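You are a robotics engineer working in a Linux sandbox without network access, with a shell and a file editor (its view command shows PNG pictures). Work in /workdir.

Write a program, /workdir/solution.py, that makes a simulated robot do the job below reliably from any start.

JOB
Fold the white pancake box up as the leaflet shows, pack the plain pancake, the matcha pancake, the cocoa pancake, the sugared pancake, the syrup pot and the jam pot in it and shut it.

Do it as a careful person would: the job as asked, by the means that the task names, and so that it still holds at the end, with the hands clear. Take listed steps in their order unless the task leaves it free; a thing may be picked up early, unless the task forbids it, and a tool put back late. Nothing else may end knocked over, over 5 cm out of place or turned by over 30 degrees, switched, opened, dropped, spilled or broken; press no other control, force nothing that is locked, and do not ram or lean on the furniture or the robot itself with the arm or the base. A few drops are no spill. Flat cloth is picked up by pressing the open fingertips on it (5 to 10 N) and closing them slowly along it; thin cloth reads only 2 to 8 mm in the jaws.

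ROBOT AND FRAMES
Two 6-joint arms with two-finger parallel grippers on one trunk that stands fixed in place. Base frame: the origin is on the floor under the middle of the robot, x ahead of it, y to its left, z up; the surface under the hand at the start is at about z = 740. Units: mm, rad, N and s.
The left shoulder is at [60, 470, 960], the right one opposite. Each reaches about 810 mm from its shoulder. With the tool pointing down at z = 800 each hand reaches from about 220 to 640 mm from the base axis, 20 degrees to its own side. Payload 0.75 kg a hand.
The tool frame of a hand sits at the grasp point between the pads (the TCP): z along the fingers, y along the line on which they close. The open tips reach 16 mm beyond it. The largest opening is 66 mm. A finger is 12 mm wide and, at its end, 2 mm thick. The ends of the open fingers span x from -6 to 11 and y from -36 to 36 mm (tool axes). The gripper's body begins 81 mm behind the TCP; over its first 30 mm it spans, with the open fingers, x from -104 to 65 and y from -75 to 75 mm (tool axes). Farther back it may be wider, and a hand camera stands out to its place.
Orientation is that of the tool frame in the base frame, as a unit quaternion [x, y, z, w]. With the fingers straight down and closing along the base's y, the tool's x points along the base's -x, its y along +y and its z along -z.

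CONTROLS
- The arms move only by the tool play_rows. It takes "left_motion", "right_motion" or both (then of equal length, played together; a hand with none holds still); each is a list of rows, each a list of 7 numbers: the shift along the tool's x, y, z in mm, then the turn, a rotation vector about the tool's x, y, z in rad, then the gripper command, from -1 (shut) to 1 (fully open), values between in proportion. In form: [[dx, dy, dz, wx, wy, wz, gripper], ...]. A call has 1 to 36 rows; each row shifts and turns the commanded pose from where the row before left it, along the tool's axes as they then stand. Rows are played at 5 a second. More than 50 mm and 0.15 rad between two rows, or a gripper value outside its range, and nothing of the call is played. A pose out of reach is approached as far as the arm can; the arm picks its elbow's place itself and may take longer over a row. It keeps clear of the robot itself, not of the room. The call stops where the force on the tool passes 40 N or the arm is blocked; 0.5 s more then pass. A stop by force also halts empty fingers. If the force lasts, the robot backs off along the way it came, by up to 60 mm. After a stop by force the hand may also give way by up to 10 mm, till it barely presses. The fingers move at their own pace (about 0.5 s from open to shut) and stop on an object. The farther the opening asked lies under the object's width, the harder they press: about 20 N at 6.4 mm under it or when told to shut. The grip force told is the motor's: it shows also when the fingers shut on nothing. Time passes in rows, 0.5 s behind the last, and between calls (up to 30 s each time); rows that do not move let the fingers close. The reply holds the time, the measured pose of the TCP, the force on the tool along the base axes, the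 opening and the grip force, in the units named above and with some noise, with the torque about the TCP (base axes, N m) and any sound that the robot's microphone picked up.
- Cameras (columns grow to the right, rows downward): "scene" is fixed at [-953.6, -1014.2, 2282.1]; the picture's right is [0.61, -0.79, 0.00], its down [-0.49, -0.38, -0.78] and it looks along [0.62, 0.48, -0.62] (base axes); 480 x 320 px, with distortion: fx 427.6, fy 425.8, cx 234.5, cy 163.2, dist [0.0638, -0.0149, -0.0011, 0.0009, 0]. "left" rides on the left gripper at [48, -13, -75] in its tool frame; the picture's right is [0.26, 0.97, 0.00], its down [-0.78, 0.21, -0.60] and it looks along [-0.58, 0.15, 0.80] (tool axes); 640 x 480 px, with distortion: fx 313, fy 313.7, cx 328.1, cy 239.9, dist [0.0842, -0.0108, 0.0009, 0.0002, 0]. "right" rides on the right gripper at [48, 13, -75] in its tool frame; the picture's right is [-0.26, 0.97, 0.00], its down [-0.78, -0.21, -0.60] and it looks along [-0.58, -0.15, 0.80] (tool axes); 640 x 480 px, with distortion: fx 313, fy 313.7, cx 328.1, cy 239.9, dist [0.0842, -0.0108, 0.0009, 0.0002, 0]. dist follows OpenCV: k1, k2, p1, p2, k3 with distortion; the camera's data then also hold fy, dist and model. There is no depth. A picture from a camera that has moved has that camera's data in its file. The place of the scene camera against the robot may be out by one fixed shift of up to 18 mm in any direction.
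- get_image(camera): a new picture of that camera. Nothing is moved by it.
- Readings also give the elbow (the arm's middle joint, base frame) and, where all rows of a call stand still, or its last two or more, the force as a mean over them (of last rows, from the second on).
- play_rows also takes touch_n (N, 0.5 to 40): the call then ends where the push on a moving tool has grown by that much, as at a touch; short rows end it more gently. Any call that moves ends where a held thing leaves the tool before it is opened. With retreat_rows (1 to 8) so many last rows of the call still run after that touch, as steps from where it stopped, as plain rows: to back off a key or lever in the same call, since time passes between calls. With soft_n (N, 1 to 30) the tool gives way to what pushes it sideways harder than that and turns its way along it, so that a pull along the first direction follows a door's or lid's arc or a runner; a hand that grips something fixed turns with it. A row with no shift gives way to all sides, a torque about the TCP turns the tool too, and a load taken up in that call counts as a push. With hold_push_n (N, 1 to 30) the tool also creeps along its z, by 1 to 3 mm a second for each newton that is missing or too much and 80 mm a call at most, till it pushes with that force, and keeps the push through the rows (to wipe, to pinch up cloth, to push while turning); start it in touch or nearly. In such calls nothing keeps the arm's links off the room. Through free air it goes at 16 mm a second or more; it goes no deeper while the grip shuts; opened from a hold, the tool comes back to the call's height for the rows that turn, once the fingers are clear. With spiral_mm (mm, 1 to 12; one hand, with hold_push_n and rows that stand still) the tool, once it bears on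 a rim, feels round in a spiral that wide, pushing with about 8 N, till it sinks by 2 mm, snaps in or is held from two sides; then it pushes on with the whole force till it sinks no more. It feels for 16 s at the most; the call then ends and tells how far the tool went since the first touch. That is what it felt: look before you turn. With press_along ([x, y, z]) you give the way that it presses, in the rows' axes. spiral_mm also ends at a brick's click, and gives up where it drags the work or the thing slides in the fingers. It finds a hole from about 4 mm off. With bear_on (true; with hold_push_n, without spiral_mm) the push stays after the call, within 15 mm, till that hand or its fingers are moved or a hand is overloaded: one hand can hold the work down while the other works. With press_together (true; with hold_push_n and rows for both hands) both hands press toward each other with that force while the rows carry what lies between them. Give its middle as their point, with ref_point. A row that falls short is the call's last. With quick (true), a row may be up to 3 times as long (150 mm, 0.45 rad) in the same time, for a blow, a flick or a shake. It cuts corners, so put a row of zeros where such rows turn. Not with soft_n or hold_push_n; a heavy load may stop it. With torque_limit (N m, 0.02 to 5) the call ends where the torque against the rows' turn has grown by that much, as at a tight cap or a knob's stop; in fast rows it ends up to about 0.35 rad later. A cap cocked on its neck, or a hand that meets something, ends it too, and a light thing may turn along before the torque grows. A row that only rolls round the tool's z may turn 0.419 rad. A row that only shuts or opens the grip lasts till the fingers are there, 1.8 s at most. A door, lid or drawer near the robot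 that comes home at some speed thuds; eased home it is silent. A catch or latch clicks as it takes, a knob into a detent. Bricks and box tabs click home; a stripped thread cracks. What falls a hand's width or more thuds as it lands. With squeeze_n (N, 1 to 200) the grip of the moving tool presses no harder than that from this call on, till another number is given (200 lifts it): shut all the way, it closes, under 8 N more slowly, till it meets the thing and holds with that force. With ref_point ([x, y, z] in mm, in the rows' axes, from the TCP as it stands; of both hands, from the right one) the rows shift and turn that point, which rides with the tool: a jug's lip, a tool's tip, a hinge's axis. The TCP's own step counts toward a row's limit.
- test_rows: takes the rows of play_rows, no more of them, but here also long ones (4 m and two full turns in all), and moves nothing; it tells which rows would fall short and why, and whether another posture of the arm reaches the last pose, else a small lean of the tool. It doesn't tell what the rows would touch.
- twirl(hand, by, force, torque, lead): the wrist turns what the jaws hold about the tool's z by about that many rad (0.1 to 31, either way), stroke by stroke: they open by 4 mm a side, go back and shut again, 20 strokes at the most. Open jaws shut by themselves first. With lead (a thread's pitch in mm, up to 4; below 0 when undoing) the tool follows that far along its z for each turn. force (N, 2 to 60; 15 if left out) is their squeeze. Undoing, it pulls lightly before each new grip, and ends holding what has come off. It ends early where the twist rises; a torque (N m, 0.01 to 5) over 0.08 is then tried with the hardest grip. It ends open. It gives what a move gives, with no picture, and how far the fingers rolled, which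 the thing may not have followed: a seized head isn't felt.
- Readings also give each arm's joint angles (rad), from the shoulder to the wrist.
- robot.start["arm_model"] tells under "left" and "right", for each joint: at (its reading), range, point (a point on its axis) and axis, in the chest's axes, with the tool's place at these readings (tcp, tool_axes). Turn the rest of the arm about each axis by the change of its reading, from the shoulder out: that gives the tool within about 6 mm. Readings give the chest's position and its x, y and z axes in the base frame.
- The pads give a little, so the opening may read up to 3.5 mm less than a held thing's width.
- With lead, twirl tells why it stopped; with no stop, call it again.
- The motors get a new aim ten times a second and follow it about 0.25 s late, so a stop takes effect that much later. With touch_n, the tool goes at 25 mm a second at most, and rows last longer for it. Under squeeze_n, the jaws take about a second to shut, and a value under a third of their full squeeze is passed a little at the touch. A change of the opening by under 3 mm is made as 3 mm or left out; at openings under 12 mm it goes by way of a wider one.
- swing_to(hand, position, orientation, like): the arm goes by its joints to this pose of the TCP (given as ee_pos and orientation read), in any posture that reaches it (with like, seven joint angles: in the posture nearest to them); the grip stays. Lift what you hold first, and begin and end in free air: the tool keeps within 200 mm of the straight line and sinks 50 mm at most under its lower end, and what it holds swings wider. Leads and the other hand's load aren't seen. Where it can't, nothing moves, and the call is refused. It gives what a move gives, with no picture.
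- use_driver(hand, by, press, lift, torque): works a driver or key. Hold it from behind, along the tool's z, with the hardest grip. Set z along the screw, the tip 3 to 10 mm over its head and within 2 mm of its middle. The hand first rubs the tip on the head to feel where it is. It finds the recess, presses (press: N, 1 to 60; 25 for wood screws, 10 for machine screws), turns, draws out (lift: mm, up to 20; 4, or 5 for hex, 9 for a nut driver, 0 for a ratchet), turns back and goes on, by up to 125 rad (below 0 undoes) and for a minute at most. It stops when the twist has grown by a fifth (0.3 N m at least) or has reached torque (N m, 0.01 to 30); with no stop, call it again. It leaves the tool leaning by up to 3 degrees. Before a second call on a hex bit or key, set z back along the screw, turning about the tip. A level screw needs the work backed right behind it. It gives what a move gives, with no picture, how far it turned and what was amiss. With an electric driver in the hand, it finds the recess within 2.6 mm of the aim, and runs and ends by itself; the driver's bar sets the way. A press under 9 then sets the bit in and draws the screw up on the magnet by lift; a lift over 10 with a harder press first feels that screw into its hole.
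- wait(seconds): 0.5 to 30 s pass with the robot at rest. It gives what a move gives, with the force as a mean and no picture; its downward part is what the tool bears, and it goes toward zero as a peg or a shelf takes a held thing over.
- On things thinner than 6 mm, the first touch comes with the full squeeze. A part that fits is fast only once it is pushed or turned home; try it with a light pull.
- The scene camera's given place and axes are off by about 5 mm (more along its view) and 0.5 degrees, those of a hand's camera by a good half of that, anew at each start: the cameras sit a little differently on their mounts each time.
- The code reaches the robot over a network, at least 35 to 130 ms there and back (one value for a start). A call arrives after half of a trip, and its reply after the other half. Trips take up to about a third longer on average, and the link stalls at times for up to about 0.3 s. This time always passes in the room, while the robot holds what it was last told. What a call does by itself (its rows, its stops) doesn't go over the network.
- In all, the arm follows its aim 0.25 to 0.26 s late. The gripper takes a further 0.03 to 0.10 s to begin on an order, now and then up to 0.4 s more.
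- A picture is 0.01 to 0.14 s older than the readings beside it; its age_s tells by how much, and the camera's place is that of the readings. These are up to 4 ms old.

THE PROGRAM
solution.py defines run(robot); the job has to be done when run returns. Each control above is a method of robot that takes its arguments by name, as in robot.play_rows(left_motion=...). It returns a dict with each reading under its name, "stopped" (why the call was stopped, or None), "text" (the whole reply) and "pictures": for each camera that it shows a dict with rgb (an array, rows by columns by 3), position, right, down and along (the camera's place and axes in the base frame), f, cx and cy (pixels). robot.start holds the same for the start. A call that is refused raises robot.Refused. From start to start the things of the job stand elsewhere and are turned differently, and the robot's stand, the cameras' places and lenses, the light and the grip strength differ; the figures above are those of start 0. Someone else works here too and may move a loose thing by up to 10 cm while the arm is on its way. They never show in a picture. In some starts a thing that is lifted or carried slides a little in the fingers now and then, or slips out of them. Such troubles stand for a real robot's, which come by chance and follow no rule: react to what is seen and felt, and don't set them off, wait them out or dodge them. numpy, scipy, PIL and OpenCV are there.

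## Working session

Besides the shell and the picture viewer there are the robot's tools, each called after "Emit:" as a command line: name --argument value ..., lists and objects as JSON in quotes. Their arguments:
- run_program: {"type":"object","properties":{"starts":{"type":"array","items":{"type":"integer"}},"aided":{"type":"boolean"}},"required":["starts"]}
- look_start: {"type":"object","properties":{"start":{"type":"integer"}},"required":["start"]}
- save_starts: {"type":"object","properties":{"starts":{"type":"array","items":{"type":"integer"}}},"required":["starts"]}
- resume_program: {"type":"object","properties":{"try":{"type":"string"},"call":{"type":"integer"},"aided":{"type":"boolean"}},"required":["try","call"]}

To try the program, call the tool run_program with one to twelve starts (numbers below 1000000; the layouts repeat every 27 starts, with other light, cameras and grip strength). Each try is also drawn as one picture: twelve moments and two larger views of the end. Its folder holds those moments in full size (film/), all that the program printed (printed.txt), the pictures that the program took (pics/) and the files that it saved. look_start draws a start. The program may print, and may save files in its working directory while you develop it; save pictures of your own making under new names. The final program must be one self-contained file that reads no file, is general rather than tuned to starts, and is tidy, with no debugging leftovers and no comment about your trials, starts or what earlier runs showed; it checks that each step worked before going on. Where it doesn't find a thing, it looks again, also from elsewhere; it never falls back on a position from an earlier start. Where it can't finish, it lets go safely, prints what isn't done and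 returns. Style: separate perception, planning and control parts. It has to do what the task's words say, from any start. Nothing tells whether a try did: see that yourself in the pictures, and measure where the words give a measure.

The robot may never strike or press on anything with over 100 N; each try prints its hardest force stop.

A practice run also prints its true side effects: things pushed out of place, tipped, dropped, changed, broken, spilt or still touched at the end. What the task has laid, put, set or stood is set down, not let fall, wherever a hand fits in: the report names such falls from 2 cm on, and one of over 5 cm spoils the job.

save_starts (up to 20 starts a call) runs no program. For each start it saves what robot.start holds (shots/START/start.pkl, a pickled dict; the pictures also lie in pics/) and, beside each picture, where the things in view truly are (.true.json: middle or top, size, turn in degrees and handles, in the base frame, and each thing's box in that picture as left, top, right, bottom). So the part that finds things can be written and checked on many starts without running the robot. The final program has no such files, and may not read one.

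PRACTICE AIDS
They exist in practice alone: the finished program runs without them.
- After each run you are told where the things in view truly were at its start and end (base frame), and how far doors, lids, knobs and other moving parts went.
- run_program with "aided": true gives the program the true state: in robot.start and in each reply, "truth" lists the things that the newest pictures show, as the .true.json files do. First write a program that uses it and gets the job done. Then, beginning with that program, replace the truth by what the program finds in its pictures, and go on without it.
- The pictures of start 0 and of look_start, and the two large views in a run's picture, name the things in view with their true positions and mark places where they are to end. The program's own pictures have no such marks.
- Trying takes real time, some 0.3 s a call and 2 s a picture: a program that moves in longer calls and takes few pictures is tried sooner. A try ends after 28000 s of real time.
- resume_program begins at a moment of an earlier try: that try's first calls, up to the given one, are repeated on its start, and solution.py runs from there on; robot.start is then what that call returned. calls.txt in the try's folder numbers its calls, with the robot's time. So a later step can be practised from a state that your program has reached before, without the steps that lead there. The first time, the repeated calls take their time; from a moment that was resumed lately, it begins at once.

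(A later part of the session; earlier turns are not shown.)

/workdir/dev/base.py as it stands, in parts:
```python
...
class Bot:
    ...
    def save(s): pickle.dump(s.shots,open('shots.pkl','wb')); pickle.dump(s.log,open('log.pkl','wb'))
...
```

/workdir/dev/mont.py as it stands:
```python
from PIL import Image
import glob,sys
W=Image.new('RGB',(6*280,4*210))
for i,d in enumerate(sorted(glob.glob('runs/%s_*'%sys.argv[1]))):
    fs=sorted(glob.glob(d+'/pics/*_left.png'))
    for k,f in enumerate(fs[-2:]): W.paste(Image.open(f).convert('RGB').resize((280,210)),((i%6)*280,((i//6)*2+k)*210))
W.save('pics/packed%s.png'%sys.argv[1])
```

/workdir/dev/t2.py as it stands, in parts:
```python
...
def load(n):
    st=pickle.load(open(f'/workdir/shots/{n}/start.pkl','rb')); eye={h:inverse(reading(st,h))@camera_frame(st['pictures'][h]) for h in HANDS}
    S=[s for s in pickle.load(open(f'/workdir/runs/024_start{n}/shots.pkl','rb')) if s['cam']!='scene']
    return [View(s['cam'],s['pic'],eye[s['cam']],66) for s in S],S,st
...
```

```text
truly, at the start (base frame, mm): white pancake box middle [466.0, -125.0, 741.0], turned 180.0 degrees; plain pancake middle [449.0, 314.0, 756.0], turned -10.0 degrees; white pancake box inside top [466.0, -126.0, 743.0], turned 180.0 degrees; matcha pancake middle [364.0, 330.0, 756.0], turned 70.0 degrees; cocoa pancake middle [432.0, 226.0, 756.0], turned 150.0 degrees; sugared pancake middle [348.0, 241.0, 756.0], turned -130.0 degrees; syrup pot middle [416.0, 137.0, 756.0], turned 170.0 degrees; jam pot middle [331.0, 153.0, 756.0], turned 170.0 degrees; steel tray middle [390.0, 232.0, 746.0], turned 170.0 degrees; white pancake box right front ear middle [339.0, -16.0, 741.0], turned to -0.0 degrees (shut 90.0, open 0.0); white pancake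 box right side middle [338.0, -124.0, 741.0], turned to 0.0 degrees (shut 90.0, open 0.0); white pancake box front wall middle [467.0, -16.0, 741.0], turned to -0.0 degrees (shut 90.0, open 0.0); white pancake box wall top middle [467.0, 14.0, 741.0], turned to -0.0 degrees (shut 90.0, open 0.0); white pancake box inner wall middle [467.0, 43.0, 741.0], turned to -0.0 degrees (shut 90.0, open 0.0); white pancake box right back ear middle [338.0, -231.0, 741.0], turned to 0.0 degrees (shut 90.0, open 0.0); white pancake box back wall middle [466.0, -233.0, 741.0], turned to -0.0 degrees (shut 90.0, open 0.0)
truly, at the end (base frame, mm): white pancake box middle [359.0, -33.0, 741.0], turned 179.0 degrees; steel tray middle [382.0, 237.0, 746.0], turned 167.0 degrees; white pancake box back wall middle [358.0, -116.0, 768.0], turned to 87.6 degrees (shut 90.0, open 0.0); white pancake box wall top middle [359.0, 46.0, 795.0], turned to 85.1 degrees (shut 90.0, open 0.0); white pancake box front wall middle [359.0, 49.0, 768.0], turned to 89.5 degrees (shut 90.0, open 0.0); white pancake box right front ear middle [287.0, 46.0, 768.0], turned to 89.6 degrees (shut 90.0, open 0.0); white pancake box inner wall middle [359.0, 42.0, 769.0], turned to 94.1 degrees (shut 90.0, open 0.0); white pancake box lid flap middle [359.0, 37.0, 773.0], turned to 87.5 degrees (shut 90.0, open 0.0); white pancake box lid middle [358.0, -40.0, 795.0], turned to 92.2 degrees (shut 90.0, open 0.0); white pancake box right lid wing middle [261.0, -36.0, 774.0], turned to 88.4 degrees (shut 90.0, open 0.0); white pancake box right side middle [257.0, -32.0, 768.0], turned to 89.9 degrees (shut 90.0, open 0.0)
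truly, parts that move: white pancake box right front ear turns from 90 (shut) to 0 (open) degrees: -0 at the start, -43.4 to 149 on the way, 89.6 at the end; white pancake box right side turns from 90 (shut) to 0 (open) degrees: 0 at the start, 0 to 150.4 on the way, 89.9 at the end; white pancake box front wall turns from 90 (shut) to 0 (open) degrees: -0 at the start, -0 to 91.1 on the way, 89.5 at the end; white pancake box wall top turns from 90 (shut) to 0 (open) degrees: -0 at the start, -0 to 96.3 on the way, 85.1 at the end; white pancake box inner wall turns from 90 (shut) to 0 (open) degrees: -0 at the start, -0 to 109.1 on the way, 94.1 at the end; white pancake box right back ear turns from 90 (shut) to 0 (open) degrees: 0 at the start, -43.3 to 150.7 on the way, 89.5 at the end; white pancake box back wall turns from 90 (shut) to 0 (open) degrees: -0 at the start, -0.2 to 90.5 on the way, 87.6 at the end; white pancake box lid flap turns from 90 (shut) to 0 (open) degrees: 0 at the start, -35 to 123.5 on the way, 87.5 at the end
The box is folded, packed and shut.

start 1084: the program ran to its end; ended at 1224 s after 386 calls; force stops 0; side effects: none; picture: runs/099_start1084/film.png
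truly, at the start (base frame, mm): white pancake box middle [425.0, -184.0, 741.0], turned -177.0 degrees; plain pancake middle [547.0, 158.0, 756.0], turned -90.0 degrees; white pancake box inside top [426.0, -185.0, 743.0], turned -177.0 degrees; matcha pancake middle [546.0, 244.0, 756.0], turned -10.0 degrees; cocoa pancake middle [457.0, 158.0, 756.0], turned 70.0 degrees; sugared pancake middle [456.0, 244.0, 756.0], turned 150.0 degrees; syrup pot middle [367.0, 158.0, 756.0], turned 90.0 degrees; jam pot middle [366.0, 244.0, 756.0], turned 90.0 degrees; white pancake box right front ear middle [291.0, -84.0, 741.0], turned to -0.0 degrees (shut 90.0, open 0.0); steel tray middle [454.0, 201.0, 746.0], turned 90.0 degrees; white pancake box right side middle [298.0, -191.0, 741.0], turned to 0.0 degrees (shut 90.0, open 0.0); white pancake box wall top middle [417.0, -46.0, 741.0], turned to -0.0 degrees (shut 90.0, open 0.0); white pancake box front wall middle [419.0, -76.0, 741.0], turned to -0.0 degrees (shut 90.0, open 0.0); white pancake box inner wall middle [416.0, -17.0, 741.0], turned to -0.0 degrees (shut 90.0, open 0.0); white pancake box right back ear middle [304.0, -299.0, 741.0], turned to 0.0 degrees (shut 90.0, open 0.0); white pancake box left front ear middle [547.0, -69.0, 741.0], turned to -0.0 degrees (shut 90.0, open 0.0)
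truly, at the end (base frame, mm): white pancake box middle [349.0, -16.0, 741.0], turned -179.0 degrees; steel tray middle [454.0, 201.0, 746.0], turned 90.0 degrees; white pancake box wall top middle [348.0, 63.0, 795.0], turned to 87.8 degrees (shut 90.0, open 0.0); white pancake box back wall middle [350.0, -97.0, 768.0], turned to 89.3 degrees (shut 90.0, open 0.0); white pancake box front wall middle [348.0, 66.0, 768.0], turned to 89.5 degrees (shut 90.0, open 0.0); white pancake box inner wall middle [348.0, 59.0, 769.0], turned to 91.4 degrees (shut 90.0, open 0.0); white pancake box right front ear middle [276.0, 62.0, 768.0], turned to 89.6 degrees (shut 90.0, open 0.0); white pancake box lid flap middle [348.0, 55.0, 766.0], turned to 86.9 degrees (shut 90.0, open 0.0); white pancake box lid middle [349.0, -21.0, 791.0], turned to 93.1 degrees (shut 90.0, open 0.0)
truly, parts that move: white pancake box right front ear turns from 90 (shut) to 0 (open) degrees: -0 at the start, -45.9 to 147.8 on the way, 89.6 at the end; white pancake box right side turns from 90 (shut) to 0 (open) degrees: 0 at the start, 0 to 151.1 on the way, 89.6 at the end; white pancake box wall top turns from 90 (shut) to 0 (open) degrees: -0 at the start, -0 to 96.3 on the way, 87.8 at the end; white pancake box front wall turns from 90 (shut) to 0 (open) degrees: -0 at the start, -0 to 90.7 on the way, 89.5 at the end; white pancake box inner wall turns from 90 (shut) to 0 (open) degrees: -0 at the start, -0 to 109.4 on the way, 91.4 at the end; white pancake box right back ear turns from 90 (shut) to 0 (open) degrees: 0 at the start, -45.9 to 153.1 on the way, 91.5 at the end; white pancake box left front ear turns from 90 (shut) to 0 (open) degrees: -0 at the start, -57.8 to 151.2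 on the way, 89.6 at the end; white pancake box back wall turns from 90 (shut) to 0 (open) degrees: -0 at the start, -0.4 to 90.5 on the way, 89.3 at the end
The box is folded, packed and shut.

start 1085: the program ran to its end; ended at 1260 s after 375 calls; force stops 0; side effects: none; picture: runs/099_start1085/film.png
truly, at the start (base frame, mm): white pancake box middle [424.0, -85.0, 741.0], turned -174.0 degrees; plain pancake middle [354.0, 323.0, 756.0], turned 93.0 degrees; white pancake box inside top [424.0, -87.0, 743.0], turned -174.0 degrees; matcha pancake middle [358.0, 237.0, 756.0], turned 173.0 degrees; cocoa pancake middle [444.0, 327.0, 756.0], turned -107.0 degrees; sugared pancake middle [448.0, 241.0, 756.0], turned -27.0 degrees; syrup pot middle [534.0, 332.0, 756.0], turned -87.0 degrees; jam pot middle [538.0, 246.0, 756.0], turned -87.0 degrees; steel tray middle [448.0, 284.0, 746.0], turned -87.0 degrees; white pancake box right front ear middle [286.0, 8.0, 741.0], turned to -0.0 degrees (shut 90.0, open 0.0); white pancake box right side middle [297.0, -99.0, 741.0], turned to 0.0 degrees (shut 90.0, open 0.0); white pancake box front wall middle [413.0, 22.0, 741.0], turned to -0.0 degrees (shut 90.0, open 0.0); white pancake box wall top middle [410.0, 52.0, 741.0], turned to -0.0 degrees (shut 90.0, open 0.0); white pancake box inner wall middle [407.0, 81.0, 741.0], turned to -0.0 degrees (shut 90.0, open 0.0); white pancake box right back ear middle [308.0, -206.0, 741.0], turned to 0.0 degrees (shut 90.0, open 0.0); white pancake box back wall middle [435.0, -193.0, 741.0], turned to -0.0 degrees (shut 90.0, open 0.0)
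truly, at the end (base frame, mm): white pancake box middle [355.0, -16.0, 741.0], turned -180.0 degrees; steel tray middle [448.0, 284.0, 746.0], turned -87.0 degrees; white pancake box wall top middle [355.0, 63.0, 795.0], turned to 86.5 degrees (shut 90.0, open 0.0); white pancake box front wall middle [355.0, 66.0, 768.0], turned to 89.5 degrees (shut 90.0, open 0.0); white pancake box back wall middle [355.0, -98.0, 768.0], turned to 89.5 degrees (shut 90.0, open 0.0); white pancake box right front ear middle [282.0, 62.0, 768.0], turned to 89.6 degrees (shut 90.0, open 0.0); white pancake box inner wall middle [355.0, 59.0, 769.0], turned to 92.7 degrees (shut 90.0, open 0.0); white pancake box lid flap middle [355.0, 55.0, 766.0], turned to 87.1 degrees (shut 90.0, open 0.0); white pancake box lid middle [355.0, -21.0, 791.0], turned to 93.0 degrees (shut 90.0, open 0.0)
truly, parts that move: white pancake box right front ear turns from 90 (shut) to 0 (open) degrees: -0 at the start, -36.2 to 147.9 on the way, 89.6 at the end; white pancake box right side turns from 90 (shut) to 0 (open) degrees: 0 at the start, 0 to 148.7 on the way, 89.9 at the end; white pancake box front wall turns from 90 (shut) to 0 (open) degrees: -0 at the start, -0 to 90.8 on the way, 89.5 at the end; white pancake box wall top turns from 90 (shut) to 0 (open) degrees: -0 at the start, -0.1 to 96.3 on the way, 86.5 at the end; white pancake box inner wall turns from 90 (shut) to 0 (open) degrees: -0 at the start, -0 to 109.2 on the way, 92.7 at the end; white pancake box right back ear turns from 90 (shut) to 0 (open) degrees: 0 at the start, -36.2 to 150.5 on the way, 89.6 at the end; white pancake box back wall turns from 90 (shut) to 0 (open) degrees: -0 at the start, -0.2 to 90.5 on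 the way, 89.5 at the end; white pancake box right lid wing turns from 90 (shut) to 0 (open) degrees: 0 at the start, 0 to 146.5 on the way, 88.1 at the end
The box is folded, packed and shut.

start 1086: the program ran to its end; ended at 1266 s after 362 calls; force stops 0; side effects: none; picture: runs/099_start1086/film.png
truly, at the start (base frame, mm): white pancake box middle [363.0, -101.0, 741.0], turned 178.0 degrees; plain pancake middle [502.0, 243.0, 756.0], turned -121.0 degrees; white pancake box inside top [363.0, -103.0, 743.0], turned 178.0 degrees; matcha pancake middle [546.0, 317.0, 756.0], turned -41.0 degrees; cocoa pancake middle [424.0, 289.0, 756.0], turned 39.0 degrees; sugared pancake middle [469.0, 363.0, 756.0], turned 119.0 degrees; syrup pot middle [347.0, 335.0, 756.0], turned 59.0 degrees; jam pot middle [391.0, 409.0, 756.0], turned 59.0 degrees; steel tray middle [445.0, 327.0, 746.0], turned 59.0 degrees; white pancake box right front ear middle [239.0, 11.0, 741.0], turned to -0.0 degrees (shut 90.0, open 0.0); white pancake box front wall middle [367.0, 7.0, 741.0], turned to -0.0 degrees (shut 90.0, open 0.0); white pancake box wall top middle [368.0, 37.0, 741.0], turned to -0.0 degrees (shut 90.0, open 0.0); white pancake box inner wall middle [369.0, 67.0, 741.0], turned to -0.0 degrees (shut 90.0, open 0.0); white pancake box right side middle [235.0, -97.0, 741.0], turned to 0.0 degrees (shut 90.0, open 0.0); white pancake box left front ear middle [495.0, 3.0, 741.0], turned to -0.0 degrees (shut 90.0, open 0.0); white pancake box right back ear middle [232.0, -204.0, 741.0], turned to 0.0 degrees (shut 90.0, open 0.0)
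truly, at the end (base frame, mm): white pancake box middle [354.0, -16.0, 741.0], turned -179.0 degrees; steel tray middle [445.0, 327.0, 746.0], turned 59.0 degrees; white pancake box wall top middle [352.0, 62.0, 795.0], turned to 87.5 degrees (shut 90.0, open 0.0); white pancake box back wall middle [357.0, -99.0, 768.0], turned to 87.7 degrees (shut 90.0, open 0.0); white pancake box front wall middle [352.0, 66.0, 768.0], turned to 89.5 degrees (shut 90.0, open 0.0); white pancake box right front ear middle [280.0, 60.0, 768.0], turned to 89.6 degrees (shut 90.0, open 0.0); white pancake box inner wall middle [353.0, 58.0, 769.0], turned to 91.7 degrees (shut 90.0, open 0.0); white pancake box lid flap middle [353.0, 54.0, 769.0], turned to 86.0 degrees (shut 90.0, open 0.0); white pancake box lid middle [355.0, -23.0, 793.0], turned to 93.7 degrees (shut 90.0, open 0.0)
truly, parts that move: white pancake box right front ear turns from 90 (shut) to 0 (open) degrees: -0 at the start, -36.2 to 148.8 on the way, 89.6 at the end; white pancake box front wall turns from 90 (shut) to 0 (open) degrees: -0 at the start, -0 to 90.8 on the way, 89.5 at the end; white pancake box wall top turns from 90 (shut) to 0 (open) degrees: -0 at the start, -0 to 96.5 on the way, 87.5 at the end; white pancake box inner wall turns from 90 (shut) to 0 (open) degrees: -0 at the start, -0 to 109.4 on the way, 91.7 at the end; white pancake box right side turns from 90 (shut) to 0 (open) degrees: 0 at the start, 0 to 148.7 on the way, 89.9 at the end; white pancake box left front ear turns from 90 (shut) to 0 (open) degrees: -0 at the start, -55.7 to 150.9 on the way, 89.6 at the end; white pancake box right back ear turns from 90 (shut) to 0 (open) degrees: 0 at the start, -36.1 to 149.1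 on the way, 89.5 at the end; white pancake box back wall turns from 90 (shut) to 0 (open) degrees: -0 at the start, -0.3 to 90.5 on the way, 87.7 at the end
The box is folded, packed and shut.

start 1087: the program ran to its end; ended at 1212 s after 369 calls; force stops 0; side effects: none; picture: runs/099_start1087/film.png
truly, at the start (base frame, mm): white pancake box middle [350.0, -173.0, 741.0], turned -164.0 degrees; plain pancake middle [490.0, 192.0, 756.0], turned -134.0 degrees; white pancake box inside top [350.0, -175.0, 743.0], turned -164.0 degrees; matcha pancake middle [549.0, 255.0, 756.0], turned -54.0 degrees; cocoa pancake middle [425.0, 254.0, 756.0], turned 26.0 degrees; sugared pancake middle [484.0, 317.0, 756.0], turned 106.0 degrees; syrup pot middle [360.0, 317.0, 756.0], turned 46.0 degrees; jam pot middle [419.0, 379.0, 756.0], turned 46.0 degrees; white pancake box wall top middle [311.0, -40.0, 741.0], turned to -0.0 degrees (shut 90.0, open 0.0); white pancake box front wall middle [319.0, -69.0, 741.0], turned to -0.0 degrees (shut 90.0, open 0.0); white pancake box inner wall middle [302.0, -12.0, 741.0], turned to -0.0 degrees (shut 90.0, open 0.0); white pancake box right front ear middle [197.0, -106.0, 741.0], turned to -0.0 degrees (shut 90.0, open 0.0); white pancake box left front ear middle [442.0, -34.0, 741.0], turned to -0.0 degrees (shut 90.0, open 0.0); white pancake box right side middle [227.0, -209.0, 741.0], turned to 0.0 degrees (shut 90.0, open 0.0); white pancake box left side middle [473.0, -137.0, 741.0], turned to 0.0 degrees (shut 90.0, open 0.0); steel tray middle [453.0, 287.0, 746.0], turned 46.0 degrees
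truly, at the end (base frame, mm): white pancake box middle [356.0, -13.0, 741.0], turned -178.0 degrees; steel tray middle [453.0, 287.0, 746.0], turned 46.0 degrees; white pancake box wall top middle [354.0, 65.0, 795.0], turned to 85.4 degrees (shut 90.0, open 0.0); white pancake box back wall middle [359.0, -96.0, 768.0], turned to 87.6 degrees (shut 90.0, open 0.0); white pancake box front wall middle [354.0, 69.0, 768.0], turned to 89.5 degrees (shut 90.0, open 0.0); white pancake box right back ear middle [287.0, -94.0, 768.0], turned to 89.5 degrees (shut 90.0, open 0.0); white pancake box inner wall middle [354.0, 62.0, 769.0], turned to 93.8 degrees (shut 90.0, open 0.0); white pancake box lid flap middle [354.0, 57.0, 773.0], turned to 87.7 degrees (shut 90.0, open 0.0); white pancake box right front ear middle [282.0, 63.0, 768.0], turned to 89.6 degrees (shut 90.0, open 0.0); white pancake box lid middle [357.0, -20.0, 795.0], turned to 92.0 degrees (shut 90.0, open 0.0)
truly, parts that move: white pancake box wall top turns from 90 (shut) to 0 (open) degrees: -0 at the start, -0 to 92.8 on the way, 85.4 at the end; white pancake box front wall turns from 90 (shut) to 0 (open) degrees: -0 at the start, -0 to 91.3 on the way, 89.5 at the end; white pancake box inner wall turns from 90 (shut) to 0 (open) degrees: -0 at the start, -0 to 109.3 on the way, 93.8 at the end; white pancake box right front ear turns from 90 (shut) to 0 (open) degrees: -0 at the start, -46.1 to 148.5 on the way, 89.6 at the end; white pancake box left front ear turns from 90 (shut) to 0 (open) degrees: -0 at the start, -31.8 to 151.3 on the way, 89.6 at the end; white pancake box right side turns from 90 (shut) to 0 (open) degrees: 0 at the start, 0 to 151.2 on the way, 89.8 at the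 end; white pancake box left side turns from 90 (shut) to 0 (open) degrees: 0 at the start, 0 to 147.7 on the way, 89.8 at the end; white pancake box back wall turns from 90 (shut) to 0 (open) degrees: -0 at the start, -0.2 to 90.5 on the way, 87.6 at the end
The box is folded, packed and shut.

start 1088: the program ran to its end; ended at 2131 s after 809 calls; force stops 0; side effects: none; picture: runs/099_start1088/film.png
truly, at the start (base frame, mm): white pancake box middle [459.0, -165.0, 741.0], turned -170.0 degrees; plain pancake middle [581.0, 218.0, 756.0], turned -111.0 degrees; white pancake box inside top [460.0, -167.0, 743.0], turned -170.0 degrees; matcha pancake middle [612.0, 298.0, 756.0], turned -31.0 degrees; cocoa pancake middle [497.0, 251.0, 756.0], turned 49.0 degrees; sugared pancake middle [528.0, 331.0, 756.0], turned 129.0 degrees; syrup pot middle [413.0, 283.0, 756.0], turned 69.0 degrees; jam pot middle [444.0, 364.0, 756.0], turned 69.0 degrees; steel tray middle [511.0, 292.0, 746.0], turned 69.0 degrees; white pancake box right front ear middle [315.0, -81.0, 741.0], turned to -0.0 degrees (shut 90.0, open 0.0); white pancake box inner wall middle [431.0, 0.0, 741.0], turned to -0.0 degrees (shut 90.0, open 0.0); white pancake box wall top middle [436.0, -29.0, 741.0], turned to -0.0 degrees (shut 90.0, open 0.0); white pancake box front wall middle [441.0, -59.0, 741.0], turned to -0.0 degrees (shut 90.0, open 0.0); white pancake box right side middle [333.0, -187.0, 741.0], turned to 0.0 degrees (shut 90.0, open 0.0); white pancake box right back ear middle [352.0, -293.0, 741.0], turned to 0.0 degrees (shut 90.0, open 0.0); white pancake box left front ear middle [567.0, -37.0, 741.0], turned to -0.0 degrees (shut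 90.0, open 0.0)
truly, at the end (base frame, mm): steel tray middle [511.0, 292.0, 746.0], turned 69.0 degrees; white pancake box back wall middle [381.0, -118.0, 768.0], turned to 90.1 degrees (shut 90.0, open 0.0); white pancake box wall top middle [376.0, 42.0, 795.0], turned to 86.3 degrees (shut 90.0, open 0.0); white pancake box front wall middle [376.0, 45.0, 768.0], turned to 89.5 degrees (shut 90.0, open 0.0); white pancake box right front ear middle [304.0, 40.0, 768.0], turned to 89.6 degrees (shut 90.0, open 0.0); white pancake box inner wall middle [376.0, 38.0, 769.0], turned to 92.9 degrees (shut 90.0, open 0.0); white pancake box lid flap middle [376.0, 35.0, 766.0], turned to 87.8 degrees (shut 90.0, open 0.0); white pancake box lid middle [378.0, -42.0, 791.0], turned to 92.4 degrees (shut 90.0, open 0.0); white pancake box right lid wing middle [281.0, -42.0, 771.0], turned to 88.1 degrees (shut 90.0, open 0.0); white pancake box right side middle [277.0, -39.0, 768.0], turned to 89.9 degrees (shut 90.0, open 0.0)
truly, parts that move: white pancake box right front ear turns from 90 (shut) to 0 (open) degrees: -0 at the start, -42.8 to 150 on the way, 89.6 at the end; white pancake box inner wall turns from 90 (shut) to 0 (open) degrees: -0 at the start, -0 to 109.7 on the way, 92.9 at the end; white pancake box wall top turns from 90 (shut) to 0 (open) degrees: -0 at the start, -0 to 95.4 on the way, 86.3 at the end; white pancake box front wall turns from 90 (shut) to 0 (open) degrees: -0 at the start, -0 to 90.6 on the way, 89.5 at the end; white pancake box right side turns from 90 (shut) to 0 (open) degrees: 0 at the start, 0 to 150.3 on the way, 89.9 at the end; white pancake box right back ear turns from 90 (shut) to 0 (open) degrees: 0 at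 the start, -42.7 to 149 on the way, 89.7 at the end; white pancake box left front ear turns from 90 (shut) to 0 (open) degrees: -0 at the start, -48 to 150.2 on the way, 89.6 at the end; white pancake box back wall turns from 90 (shut) to 0 (open) degrees: -0 at the start, -0 to 90.5 on the way, 90.1 at the end
The box is folded, packed and shut.

start 1089: the program ran to its end; ended at 1222 s after 385 calls; force stops 0; side effects: none; picture: runs/099_start1089/film.png
truly, at the start (base frame, mm): white pancake box middle [374.0, -129.0, 741.0], turned 161.0 degrees; plain pancake middle [505.0, 226.0, 756.0], turned -85.0 degrees; white pancake box inside top [373.0, -131.0, 743.0], turned 161.0 degrees; matcha pancake middle [497.0, 312.0, 756.0], turned -5.0 degrees; cocoa pancake middle [415.0, 218.0, 756.0], turned 75.0 degrees; sugared pancake middle [407.0, 303.0, 756.0], turned 155.0 degrees; syrup pot middle [325.0, 209.0, 756.0], turned 95.0 degrees; jam pot middle [318.0, 295.0, 756.0], turned 95.0 degrees; white pancake box front wall middle [410.0, -27.0, 741.0], turned to -0.0 degrees (shut 90.0, open 0.0); white pancake box right front ear middle [288.0, 14.0, 741.0], turned to -0.0 degrees (shut 90.0, open 0.0); white pancake box wall top middle [419.0, 1.0, 741.0], turned to -0.0 degrees (shut 90.0, open 0.0); white pancake box inner wall middle [429.0, 29.0, 741.0], turned to -0.0 degrees (shut 90.0, open 0.0); white pancake box right side middle [253.0, -87.0, 741.0], turned to 0.0 degrees (shut 90.0, open 0.0); steel tray middle [409.0, 260.0, 746.0], turned 95.0 degrees; white pancake box left front ear middle [530.0, -70.0, 741.0], turned to -0.0 degrees (shut 90.0, open 0.0); white pancake box left side middle [495.0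, -171.0, 741.0], turned to 0.0 degrees (shut 90.0, open 0.0)
truly, at the end (base frame, mm): white pancake box middle [348.0, -12.0, 741.0], turned -180.0 degrees; steel tray middle [409.0, 260.0, 746.0], turned 95.0 degrees; white pancake box wall top middle [347.0, 66.0, 795.0], turned to 87.6 degrees (shut 90.0, open 0.0); white pancake box front wall middle [347.0, 70.0, 768.0], turned to 89.5 degrees (shut 90.0, open 0.0); white pancake box right front ear middle [275.0, 66.0, 768.0], turned to 89.6 degrees (shut 90.0, open 0.0); white pancake box inner wall middle [347.0, 63.0, 769.0], turned to 91.6 degrees (shut 90.0, open 0.0); white pancake box back wall middle [348.0, -94.0, 768.0], turned to 89.2 degrees (shut 90.0, open 0.0); white pancake box lid flap middle [347.0, 59.0, 766.0], turned to 86.8 degrees (shut 90.0, open 0.0); white pancake box lid middle [348.0, -18.0, 791.0], turned to 93.2 degrees (shut 90.0, open 0.0)
truly, parts that move: white pancake box front wall turns from 90 (shut) to 0 (open) degrees: -0 at the start, -0 to 91.2 on the way, 89.5 at the end; white pancake box right front ear turns from 90 (shut) to 0 (open) degrees: -0 at the start, -39.9 to 149.1 on the way, 89.6 at the end; white pancake box wall top turns from 90 (shut) to 0 (open) degrees: -0 at the start, -0 to 96.2 on the way, 87.6 at the end; white pancake box inner wall turns from 90 (shut) to 0 (open) degrees: -0 at the start, -0 to 109.3 on the way, 91.6 at the end; white pancake box right side turns from 90 (shut) to 0 (open) degrees: 0 at the start, 0 to 149.6 on the way, 89.6 at the end; white pancake box left front ear turns from 90 (shut) to 0 (open) degrees: -0 at the start, -28.6 to 148.7 on the way, 89.6 at the end; white pancake box left side turns from 90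 (shut) to 0 (open) degrees: 0 at the start, 0 to 147 on the way, 89.8 at the end; white pancake box right back ear turns from 90 (shut) to 0 (open) degrees: 0 at the start, -39.9 to 149.9 on the way, 89.6 at the end
The box is folded, packed and shut.

start 1090: the program ran to its end; ended at 1211 s after 379 calls; force stops 0; side effects: none; picture: runs/099_start1090/film.png
truly, at the start (base frame, mm): white pancake box middle [447.0, -142.0, 741.0], turned -164.0 degrees; plain pancake middle [289.0, 283.0, 756.0], turned 109.0 degrees; white pancake box inside top [448.0, -144.0, 743.0], turned -164.0 degrees; matcha pancake middle [317.0, 201.0, 756.0], turned -171.0 degrees; cocoa pancake middle [374.0, 311.0, 756.0], turned -91.0 degrees; sugared pancake middle [402.0, 230.0, 756.0], turned -11.0 degrees; syrup pot middle [460.0, 340.0, 756.0], turned -71.0 degrees; jam pot middle [487.0, 259.0, 756.0], turned -71.0 degrees; white pancake box right front ear middle [295.0, -73.0, 741.0], turned to -0.0 degrees (shut 90.0, open 0.0); white pancake box inner wall middle [402.0, 19.0, 741.0], turned to -0.0 degrees (shut 90.0, open 0.0); white pancake box wall top middle [410.0, -9.0, 741.0], turned to -0.0 degrees (shut 90.0, open 0.0); white pancake box front wall middle [418.0, -38.0, 741.0], turned to -0.0 degrees (shut 90.0, open 0.0); steel tray middle [390.0, 271.0, 746.0], turned -71.0 degrees; white pancake box right side middle [324.0, -177.0, 741.0], turned to 0.0 degrees (shut 90.0, open 0.0); white pancake box left front ear middle [542.0, -4.0, 741.0], turned to -0.0 degrees (shut 90.0, open 0.0); white pancake box right back ear middle [353.0, -280.0, 741.0], turned to 0.0 degrees (shut 90.0, open 0.0)
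truly, at the end (base frame, mm): white pancake box middle [356.0, -22.0, 741.0], turned -179.0 degrees; steel tray middle [390.0, 271.0, 746.0], turned -71.0 degrees; white pancake box wall top middle [355.0, 56.0, 795.0], turned to 83.5 degrees (shut 90.0, open 0.0); white pancake box back wall middle [358.0, -105.0, 768.0], turned to 87.6 degrees (shut 90.0, open 0.0); white pancake box right back ear middle [285.0, -102.0, 768.0], turned to 89.5 degrees (shut 90.0, open 0.0); white pancake box front wall middle [355.0, 60.0, 768.0], turned to 89.5 degrees (shut 90.0, open 0.0); white pancake box inner wall middle [355.0, 53.0, 769.0], turned to 95.7 degrees (shut 90.0, open 0.0); white pancake box right front ear middle [283.0, 55.0, 768.0], turned to 89.6 degrees (shut 90.0, open 0.0); white pancake box lid flap middle [355.0, 48.0, 770.0], turned to 86.7 degrees (shut 90.0, open 0.0); white pancake box lid middle [356.0, -29.0, 793.0], turned to 93.1 degrees (shut 90.0, open 0.0)
truly, parts that move: white pancake box right front ear turns from 90 (shut) to 0 (open) degrees: -0 at the start, -40 to 149.1 on the way, 89.6 at the end; white pancake box inner wall turns from 90 (shut) to 0 (open) degrees: -0 at the start, -0 to 109.3 on the way, 95.7 at the end; white pancake box wall top turns from 90 (shut) to 0 (open) degrees: -0 at the start, -0 to 96.1 on the way, 83.5 at the end; white pancake box front wall turns from 90 (shut) to 0 (open) degrees: -0 at the start, -0 to 91.5 on the way, 89.5 at the end; white pancake box right side turns from 90 (shut) to 0 (open) degrees: 0 at the start, 0 to 149.6 on the way, 89.9 at the end; white pancake box left front ear turns from 90 (shut) to 0 (open) degrees: -0 at the start, -27.9 to 149.5 on the way, 89.6 at the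 end; white pancake box right back ear turns from 90 (shut) to 0 (open) degrees: 0 at the start, -39.9 to 149.2 on the way, 89.5 at the end; white pancake box back wall turns from 90 (shut) to 0 (open) degrees: -0 at the start, -0.2 to 90.5 on the way, 87.6 at the end
The box is folded, packed and shut.

start 1091: the program ran to its end; ended at 1288 s after 397 calls; force stops 0; side effects: none; picture: runs/099_start1091/film.png
truly, at the start (base frame, mm): white pancake box middle [336.0, -52.0, 741.0], turned -174.0 degrees; plain pancake middle [633.0, 193.0, 756.0], turned -102.0 degrees; white pancake box inside top [337.0, -54.0, 743.0], turned -174.0 degrees; matcha pancake middle [651.0, 277.0, 756.0], turned -22.0 degrees; cocoa pancake middle [545.0, 212.0, 756.0], turned 58.0 degrees; sugared pancake middle [563.0, 296.0, 756.0], turned 138.0 degrees; syrup pot middle [457.0, 230.0, 756.0], turned 78.0 degrees; jam pot middle [474.0, 314.0, 756.0], turned 78.0 degrees; white pancake box front wall middle [325.0, 56.0, 741.0], turned to -0.0 degrees (shut 90.0, open 0.0); white pancake box back wall middle [348.0, -160.0, 741.0], turned to -0.0 degrees (shut 90.0, open 0.0); white pancake box wall top middle [322.0, 85.0, 741.0], turned to -0.0 degrees (shut 90.0, open 0.0); white pancake box right back ear middle [221.0, -173.0, 741.0], turned to 0.0 degrees (shut 90.0, open 0.0); white pancake box inner wall middle [319.0, 114.0, 741.0], turned to -0.0 degrees (shut 90.0, open 0.0); white pancake box left side middle [464.0, -38.0, 741.0], turned to 0.0 degrees (shut 90.0, open 0.0); white pancake box left front ear middle [452.0, 68.0, 741.0], turned to -0.0 degrees (shut 90.0, open 0.0); white pancake box left back ear middle [475.0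, -145.0, 741.0], turned to 0.0 degrees (shut 90.0, open 0.0)
truly, at the end (base frame, mm): white pancake box middle [351.0, -9.0, 741.0], turned -179.0 degrees; steel tray middle [552.0, 254.0, 746.0], turned 78.0 degrees; white pancake box wall top middle [350.0, 70.0, 795.0], turned to 86.7 degrees (shut 90.0, open 0.0); white pancake box back wall middle [352.0, -91.0, 768.0], turned to 89.0 degrees (shut 90.0, open 0.0); white pancake box front wall middle [350.0, 73.0, 768.0], turned to 89.5 degrees (shut 90.0, open 0.0); white pancake box right back ear middle [280.0, -88.0, 768.0], turned to 89.6 degrees (shut 90.0, open 0.0); white pancake box inner wall middle [350.0, 66.0, 769.0], turned to 92.5 degrees (shut 90.0, open 0.0); white pancake box right front ear middle [278.0, 68.0, 768.0], turned to 89.6 degrees (shut 90.0, open 0.0); white pancake box lid flap middle [350.0, 62.0, 766.0], turned to 86.7 degrees (shut 90.0, open 0.0); white pancake box lid middle [351.0, -15.0, 791.0], turned to 93.3 degrees (shut 90.0, open 0.0)
truly, parts that move: white pancake box front wall turns from 90 (shut) to 0 (open) degrees: -0 at the start, -0 to 90.9 on the way, 89.5 at the end; white pancake box back wall turns from 90 (shut) to 0 (open) degrees: -0 at the start, -0.1 to 90.5 on the way, 89 at the end; white pancake box wall top turns from 90 (shut) to 0 (open) degrees: -0 at the start, -0.1 to 96.6 on the way, 86.7 at the end; white pancake box right back ear turns from 90 (shut) to 0 (open) degrees: 0 at the start, -40.9 to 150.8 on the way, 89.6 at the end; white pancake box inner wall turns from 90 (shut) to 0 (open) degrees: -0 at the start, -0 to 109.5 on the way, 92.5 at the end; white pancake box left side turns from 90 (shut) to 0 (open) degrees: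 0 at the start, 0 to 148.1 on the way, 89.9 at the end; white pancake box left front ear turns from 90 (shut) to 0 (open) degrees: -0 at the start, -33.5 to 150.2 on the way, 89.6 at the end; white pancake box left back ear turns from 90 (shut) to 0 (open) degrees: 0 at the start, -33.5 to 151 on the way, 89.6 at the end
The box is folded, packed and shut.
```

```bash
cd /workdir; cp solution.py old/solution_099.py; grep -v "^07[0-9]_start[0-9]* [0-9]* [0-9]*$" /tmp/seek2.txt; tail -1 /tmp/seek2.txt; pkill -f t_seek2; for d in runs/099_*; do echo $d $(cat $d/printed.txt); done
```

```text
075_start47 0 r 0.21 1.00 (28 2 -6) (-5 0 0) []
075_start44 0 r 0.18 1.00 (25 2 -7) (-6 2 0) []
075_start42 0 r 0.30 0.94 (11 2 -3) (-1 -2 0) []
075_start40 0 r 0.18 1.00 (-29 -3 4) (0 -6 -1) []
075_start37 0 r 0.20 1.00 (34 3 -6) (2 2 0) []
075_start36 0 r 0.13 1.00 (-31 7 5) (7 -1 0) []
072_start33 3 r 0.10 0.19 (5 -3 0) (-32 98 7) [('back', 58, 88, 51), ('lid', 32, 92, 47)]
072_start33 5 r 0.21 0.28 (7 -15 -4) (-59 -51 0) [('back', 86, 30, 51), ('lid', 92, 38, 47)]
071_start53 0 r 0.14 0.99 (-66 11 20) (7 -2 0) []
071_start53 2 r 0.44 0.99 (-1 -1 4) (7 -2 0) []
071_start53 3 r 0.23 0.98 (-19 0 1) (7 -2 -1) []
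071_start43 0 r 0.09 1.00 (-57 9 9) (-3 0 -1) []
071_start43 2 r 0.08 0.98 (-50 8 8) (-3 -1 -1) []
071_start41 0 r 0.11 1.00 (78 14 -16) (7 6 1) []
071_start41 2 r 0.15 1.00 (49 9 -7) (7 5 1) []
071_start34 0 r 0.15 0.94 (41 -1 -8) (1 -2 0) []
071_start29 0 r 0.17 1.00 (-27 3 5) (2 0 0) []
071_start28 0 r 0.19 0.87 (-32 5 6) (6 -1 0) []
070_start3 879 285
runs/099_start1080 The box is folded, packed and shut.
runs/099_start1081 The box is folded, packed and shut.
runs/099_start1082 The box is folded, packed and shut.
runs/099_start1083 The box is folded, packed and shut.
runs/099_start1084 The box is folded, packed and shut.
runs/099_start1085 The box is folded, packed and shut.
runs/099_start1086 The box is folded, packed and shut.
runs/099_start1087 The box is folded, packed and shut.
runs/099_start1088 The box is folded, packed and shut.
runs/099_start1089 The box is folded, packed and shut.
runs/099_start1090 The box is folded, packed and shut.
runs/099_start1091 The box is folded, packed and shut.
```

```bash
cd /workdir; python3 dev/mont.py 099; python3 - <<'E'
L=[l.split() for l in open('/workdir/runs/099_start1088/calls.txt')]
print(' '.join(f"{l[0]}{l[3][0]}@{float(l[1]):.0f}" for l in L if l[3] in('get_image','swing_to')))
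E
ls runs/099_start1088/pics/*.png | wc -l
```

```text
1s@1 2s@2 5g@7 7g@12 9g@19 11g@25 14g@34 16g@39 18g@42 20g@48 22g@51 24g@54 31g@79 39g@105 42g@114 44g@121 46g@126 48g@134 50g@140 52g@145 55g@154 57g@158 59g@162 61g@166 63g@173 65g@178 68g@188 73g@201 83g@253 89g@296 91g@299 99g@317 104g@327 115g@381 117g@384 122g@394 128g@422 134g@450 136g@454 145g@472 150g@482 156g@512 162g@542 164g@547 173g@569 178g@579 187g@612 204g@652 222g@718 224g@724 230g@736 239g@792 247g@846 254g@892 261g@920 265g@934 267g@939 269g@942 271g@945 273g@948 275g@955 277g@959 280g@968 282g@970 290g@992 292g@1000 295g@1004 305g@1032 309g@1043 313g@1048 315g@1052 317g@1055 319g@1058 321g@1062 323g@1068 325g@1073 327g@1082 331g@1087 333g@1091 335g@1094 337g@1097 339g@1100 341g@1107 343g@1111 347g@1123 350g@1126 352g@1130 354g@1133 356g@1136 358g@1140 360g@1146 362g@1150 365g@1160 367g@1163 369g@1167 371g@1170 373g@1172 375g@1176 377g@1183 379g@1187 383g@1199 387g@1204 389g@1208 391g@1211 393g@1214 395g@1217 397g@1224 399g@1228 401g@1237 404g@1241 406g@1245 408g@1248 410g@1250 412g@1254 414g@1260 416g@1264 420g@1275 423g@1279 425g@1283 427g@1286 429g@1289 431g@1292 433g@1299 435g@1303 438g@1313 442g@1318 444g@1322 446g@1324 448g@1327 450g@1331 452g@1338 454g@1341 458g@1352 462g@1357 464g@1361 466g@1364 468g@1367 470g@1370 472g@1377 475s@1384 478s@1391 480g@1395 484g@1406 486g@1409 488g@1413 490g@1416 492g@1419 494g@1422 496g@1429 498g@1433 501g@1444 503g@1446 505g@1450 507g@1453 509g@1456 511g@1460 513g@1466 515g@1470 517g@1479 521g@1484 523g@1488 525g@1490 527g@1494 529g@1497 531g@1504 533g@1511 537g@1522 541g@1527 543g@1531 545g@1534 547g@1536 549g@1540 551g@1546 553g@1550 556g@1560 559g@1564 561g@1568 563g@1571 565g@1574 567g@1577 569g@1584 571g@1588 575g@1598 577g@1601 579g@1604 581g@1607 583g@1610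 585g@1614 587g@1621 589g@1624 593g@1635 595g@1638 597g@1642 599g@1644 601g@1647 603g@1651 605g@1658 607g@1661 611g@1672 615g@1677 617g@1681 619g@1684 621g@1687 623g@1690 625g@1697 627g@1701 631g@1712 633g@1715 635g@1719 637g@1722 639g@1724 641g@1728 643g@1735 645g@1738 648g@1748 651g@1752 653g@1756 655g@1758 657g@1761 659g@1765 661g@1771 663g@1775 667g@1786 669g@1789 671g@1793 673g@1796 675g@1798 677g@1802 679g@1808 681g@1813 685g@1824 687g@1827 689g@1831 691g@1834 693g@1836 695g@1840 697g@1846 700s@1854 703s@1861 705g@1865 709g@1876 713g@1881 724g@1906 728g@1917 732g@1922 744g@1953 748g@1963 752g@1968 763g@1993 767g@2002 771g@2007 782g@2033 785g@2043 803g@2117 806s@2124 809s@2131
251
```

View /workdir/pics/packed099.png

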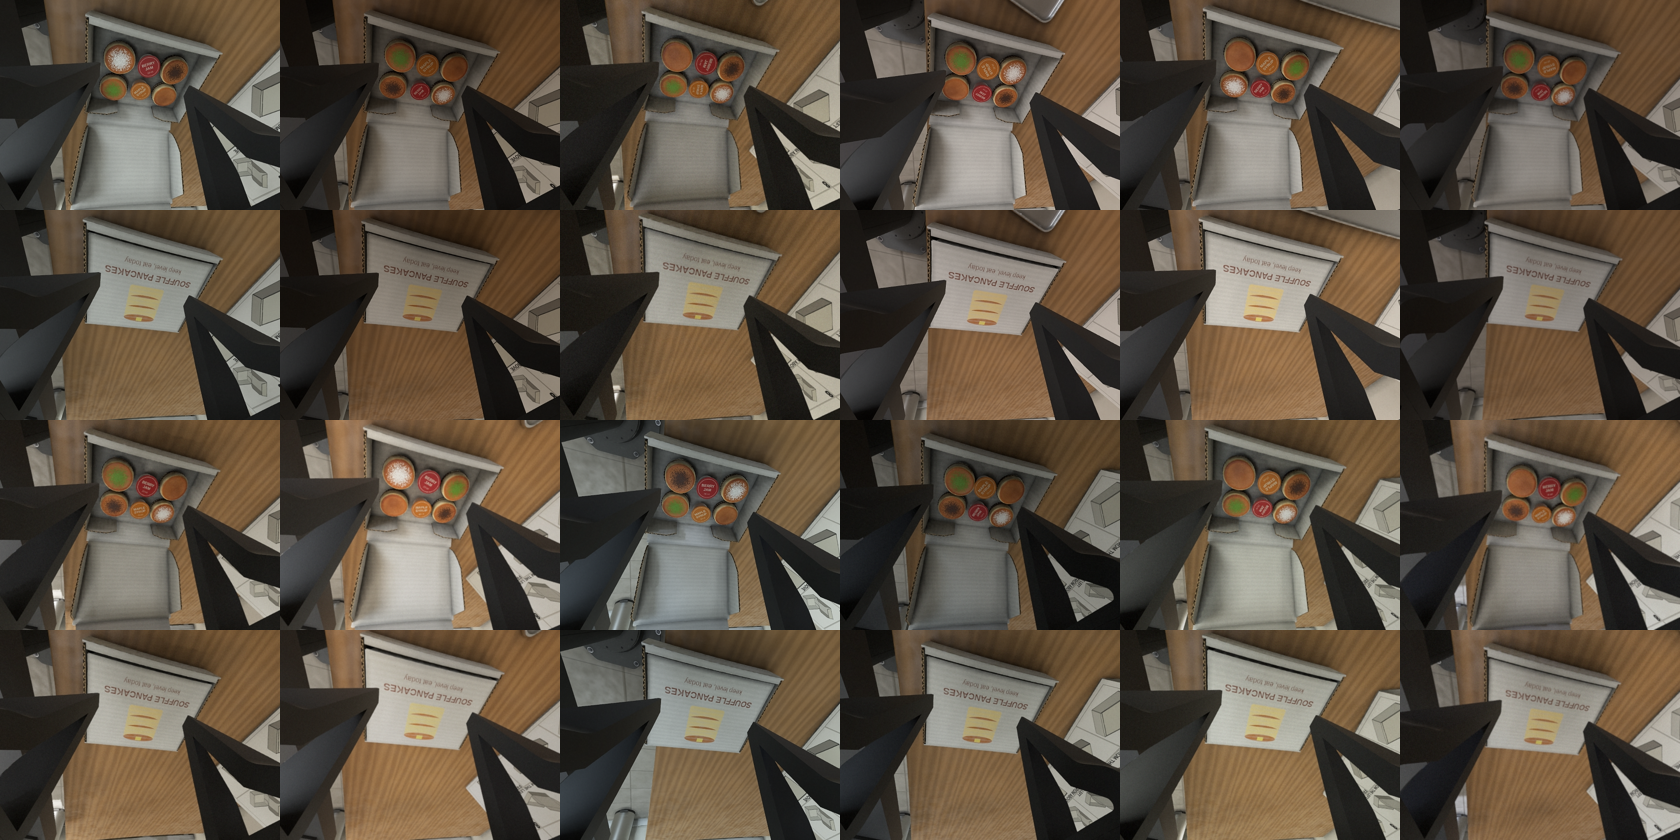

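View /workdir/runs/099_start1088/film.png

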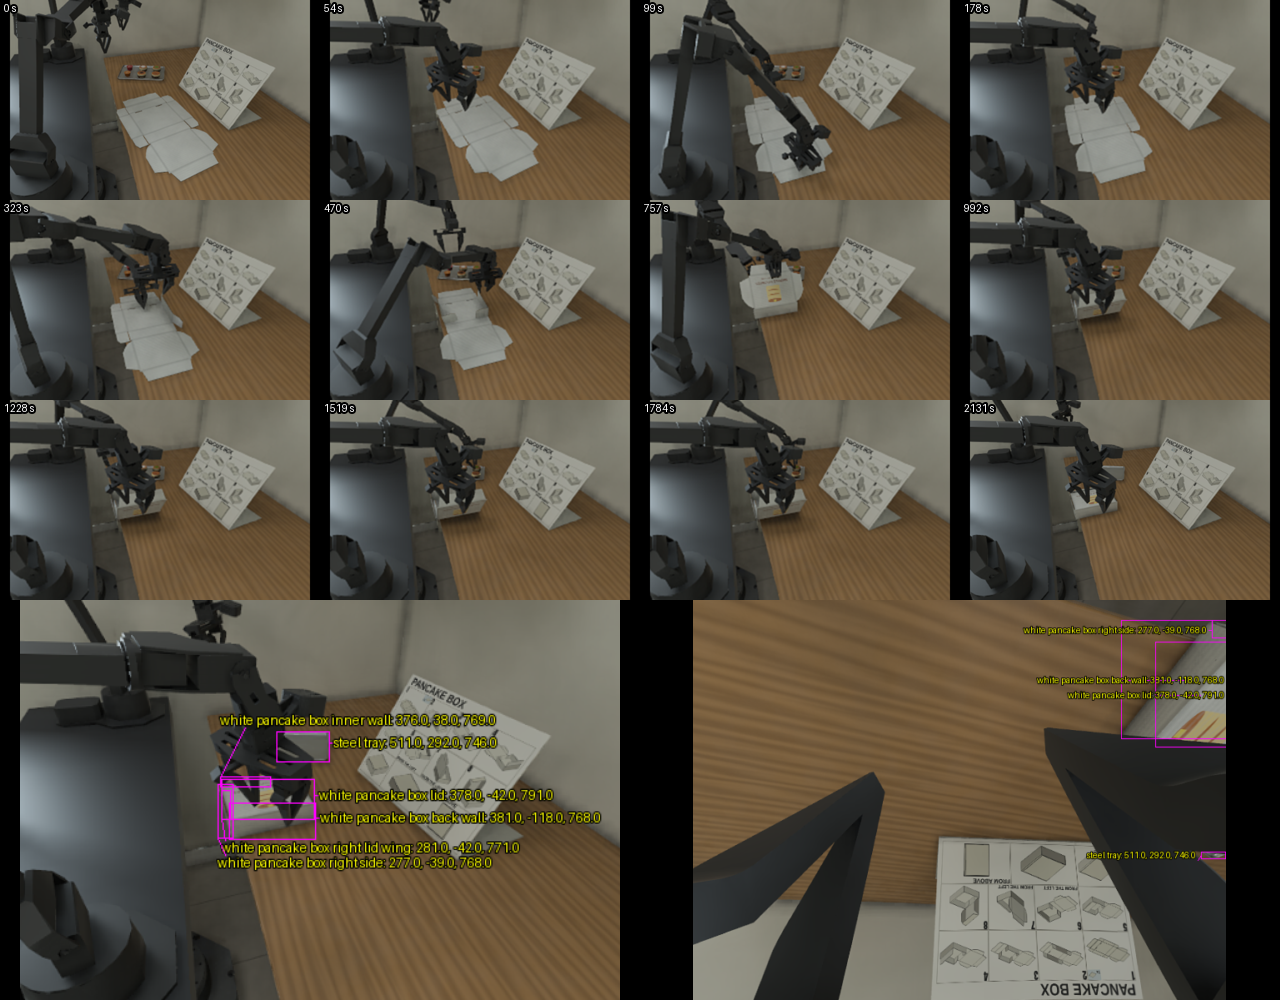

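```bash
cd /workdir; cat src/25_items.py; python3 - <<'E'
import glob,json,numpy as np
from PIL import Image
d='runs/099_start1088/'
calls=[int(l.split()[0]) for l in open(d+'calls.txt') if 'get_image' in l]
fs=sorted(glob.glob(d+'pics/*.png'),key=lambda f:int(f.split('/')[-1].split('_')[0]))[3:]
print(len(calls),len(fs)); m=dict(zip(calls,fs))
W=Image.new('RGB',(1440,720))
for i,c in enumerate((309,313,331,347,709,713)):
    print(c,m[c],json.load(open(m[c][:-3]+'json'))['position']); W.paste(Image.open(m[c]).resize((480,360)),((i%3)*480,(i//3)*360))
W.save('pics/f1088.png')
E
```

```text
# ---- Pots and pancakes: round tops that are redder than the wood ---------------------------------

Item = namedtuple("Item", "kind place merit")
TOPS = {"pot": 21.0, "pancake": 24.5}  # radii
TOP_LEVEL = TABLE + 28.0
SPOKES = np.array([(cosd(a), sind(a), 0) for a in range(0, 360, 8)])


def redness(rgb):
    return np.log(rgb[..., 0] / rgb[..., 1])


def rim_contrast(inner, outer, vivid):
    """How much a vivid colour fades or darkens from one side of a rim to the other."""
    fall = np.maximum(redness(inner) - redness(outer), np.log(inner[..., 0] / outer[..., 0]))
    return fall * (redness(inner) > vivid)


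def fit_top(view, error, centre, radius, vivid):
    """Centre and radius of the rim near the given one, and the share of it that shows."""
    for reach in (4, 2.5, 2):
        offsets = np.arange(-reach - 1, reach + 1.1, 0.25)
        rgb = view.colours_at(error, centre + SPOKES[:, None] * (radius + offsets[:, None]))
        contrast = np.nan_to_num(rim_contrast(rgb[:, :-8], rgb[:, 8:], vivid))
        misses = offsets[4:-4][contrast.argmax(1)]
        terms, change = np.c_[SPOKES[:, :2], np.ones(len(SPOKES))], np.zeros(3)
        for _ in range(6):
            weights = (contrast.max(1) > 0.1) / (1 + (2 * (misses - terms @ change)) ** 2)
            change = np.linalg.solve(terms.T * weights @ terms + 0.1 * np.eye(3), terms.T * weights @ misses)
        centre, radius = centre + (*change[:2], 0), radius + change[2]
    return centre, radius, np.mean(weights > 0.2)


def near(items, place, within):
    return [item for item in items if np.linalg.norm(item.place - place) < within]


def distinct(items):
    kept = []
    for item in sorted(items, key=lambda item: -item.merit):
        if not near(kept, item.place, 35):
            kept.append(item)
    return kept


def find_items(view, error):
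    """The pots and pancakes that a view shows from above."""
    eye = view.camera(error)[:3, 3]
    span = np.arange(-1.2, 1.2, 1.5 / (eye[2] - TOP_LEVEL)) * (eye[2] - TOP_LEVEL)
    grid = level_grid(eye[0] + span, eye[1] + span, TOP_LEVEL)
    rgb = view.colours_at(error, grid)
    vivid = np.nanpercentile(redness(view.rgb), 8) + 0.31
    items = []
    for radius in TOPS.values():
        scores = np.zeros(grid.shape[:2], np.float32)
        for spoke in SPOKES[::2, :2]:
            inner, outer = (np.roll(rgb, np.int32(np.round(-spoke * r / 1.5)), (0, 1))
                            for r in (radius - 1.7, radius + 2))
            scores += np.clip(np.nan_to_num(rim_contrast(inner, outer, vivid)) / 0.25, 0, 1) / len(SPOKES[::2])
        for centre in grid[(scores > 0.4) & (scores == cv2.dilate(scores, disc(10)))]:
            centre, size, share = fit_top(view, error, centre, radius, vivid)
            kind = min(TOPS, key=lambda kind: abs(TOPS[kind] - size))
            if share > 0.5 and abs(TOPS[kind] - size) < 2:
                items.append(Item(kind, centre[:2], share * unit(eye - centre)[2]))
    return distinct(items)
248 248
309 runs/099_start1088/pics/358_left.png [502.2, 239.9, 872.9]
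313 runs/099_start1088/pics/363_left.png [502.4, 238.8, 829.0]
331 runs/099_start1088/pics/381_left.png [503.5, 237.9, 829.6]
347 runs/099_start1088/pics/398_left.png [503.7, 238.5, 874.5]
709 runs/099_start1088/pics/769_left.png [506.4, 243.9, 874.4]
713 runs/099_start1088/pics/774_left.png [505.4, 244.1, 833.3]
```

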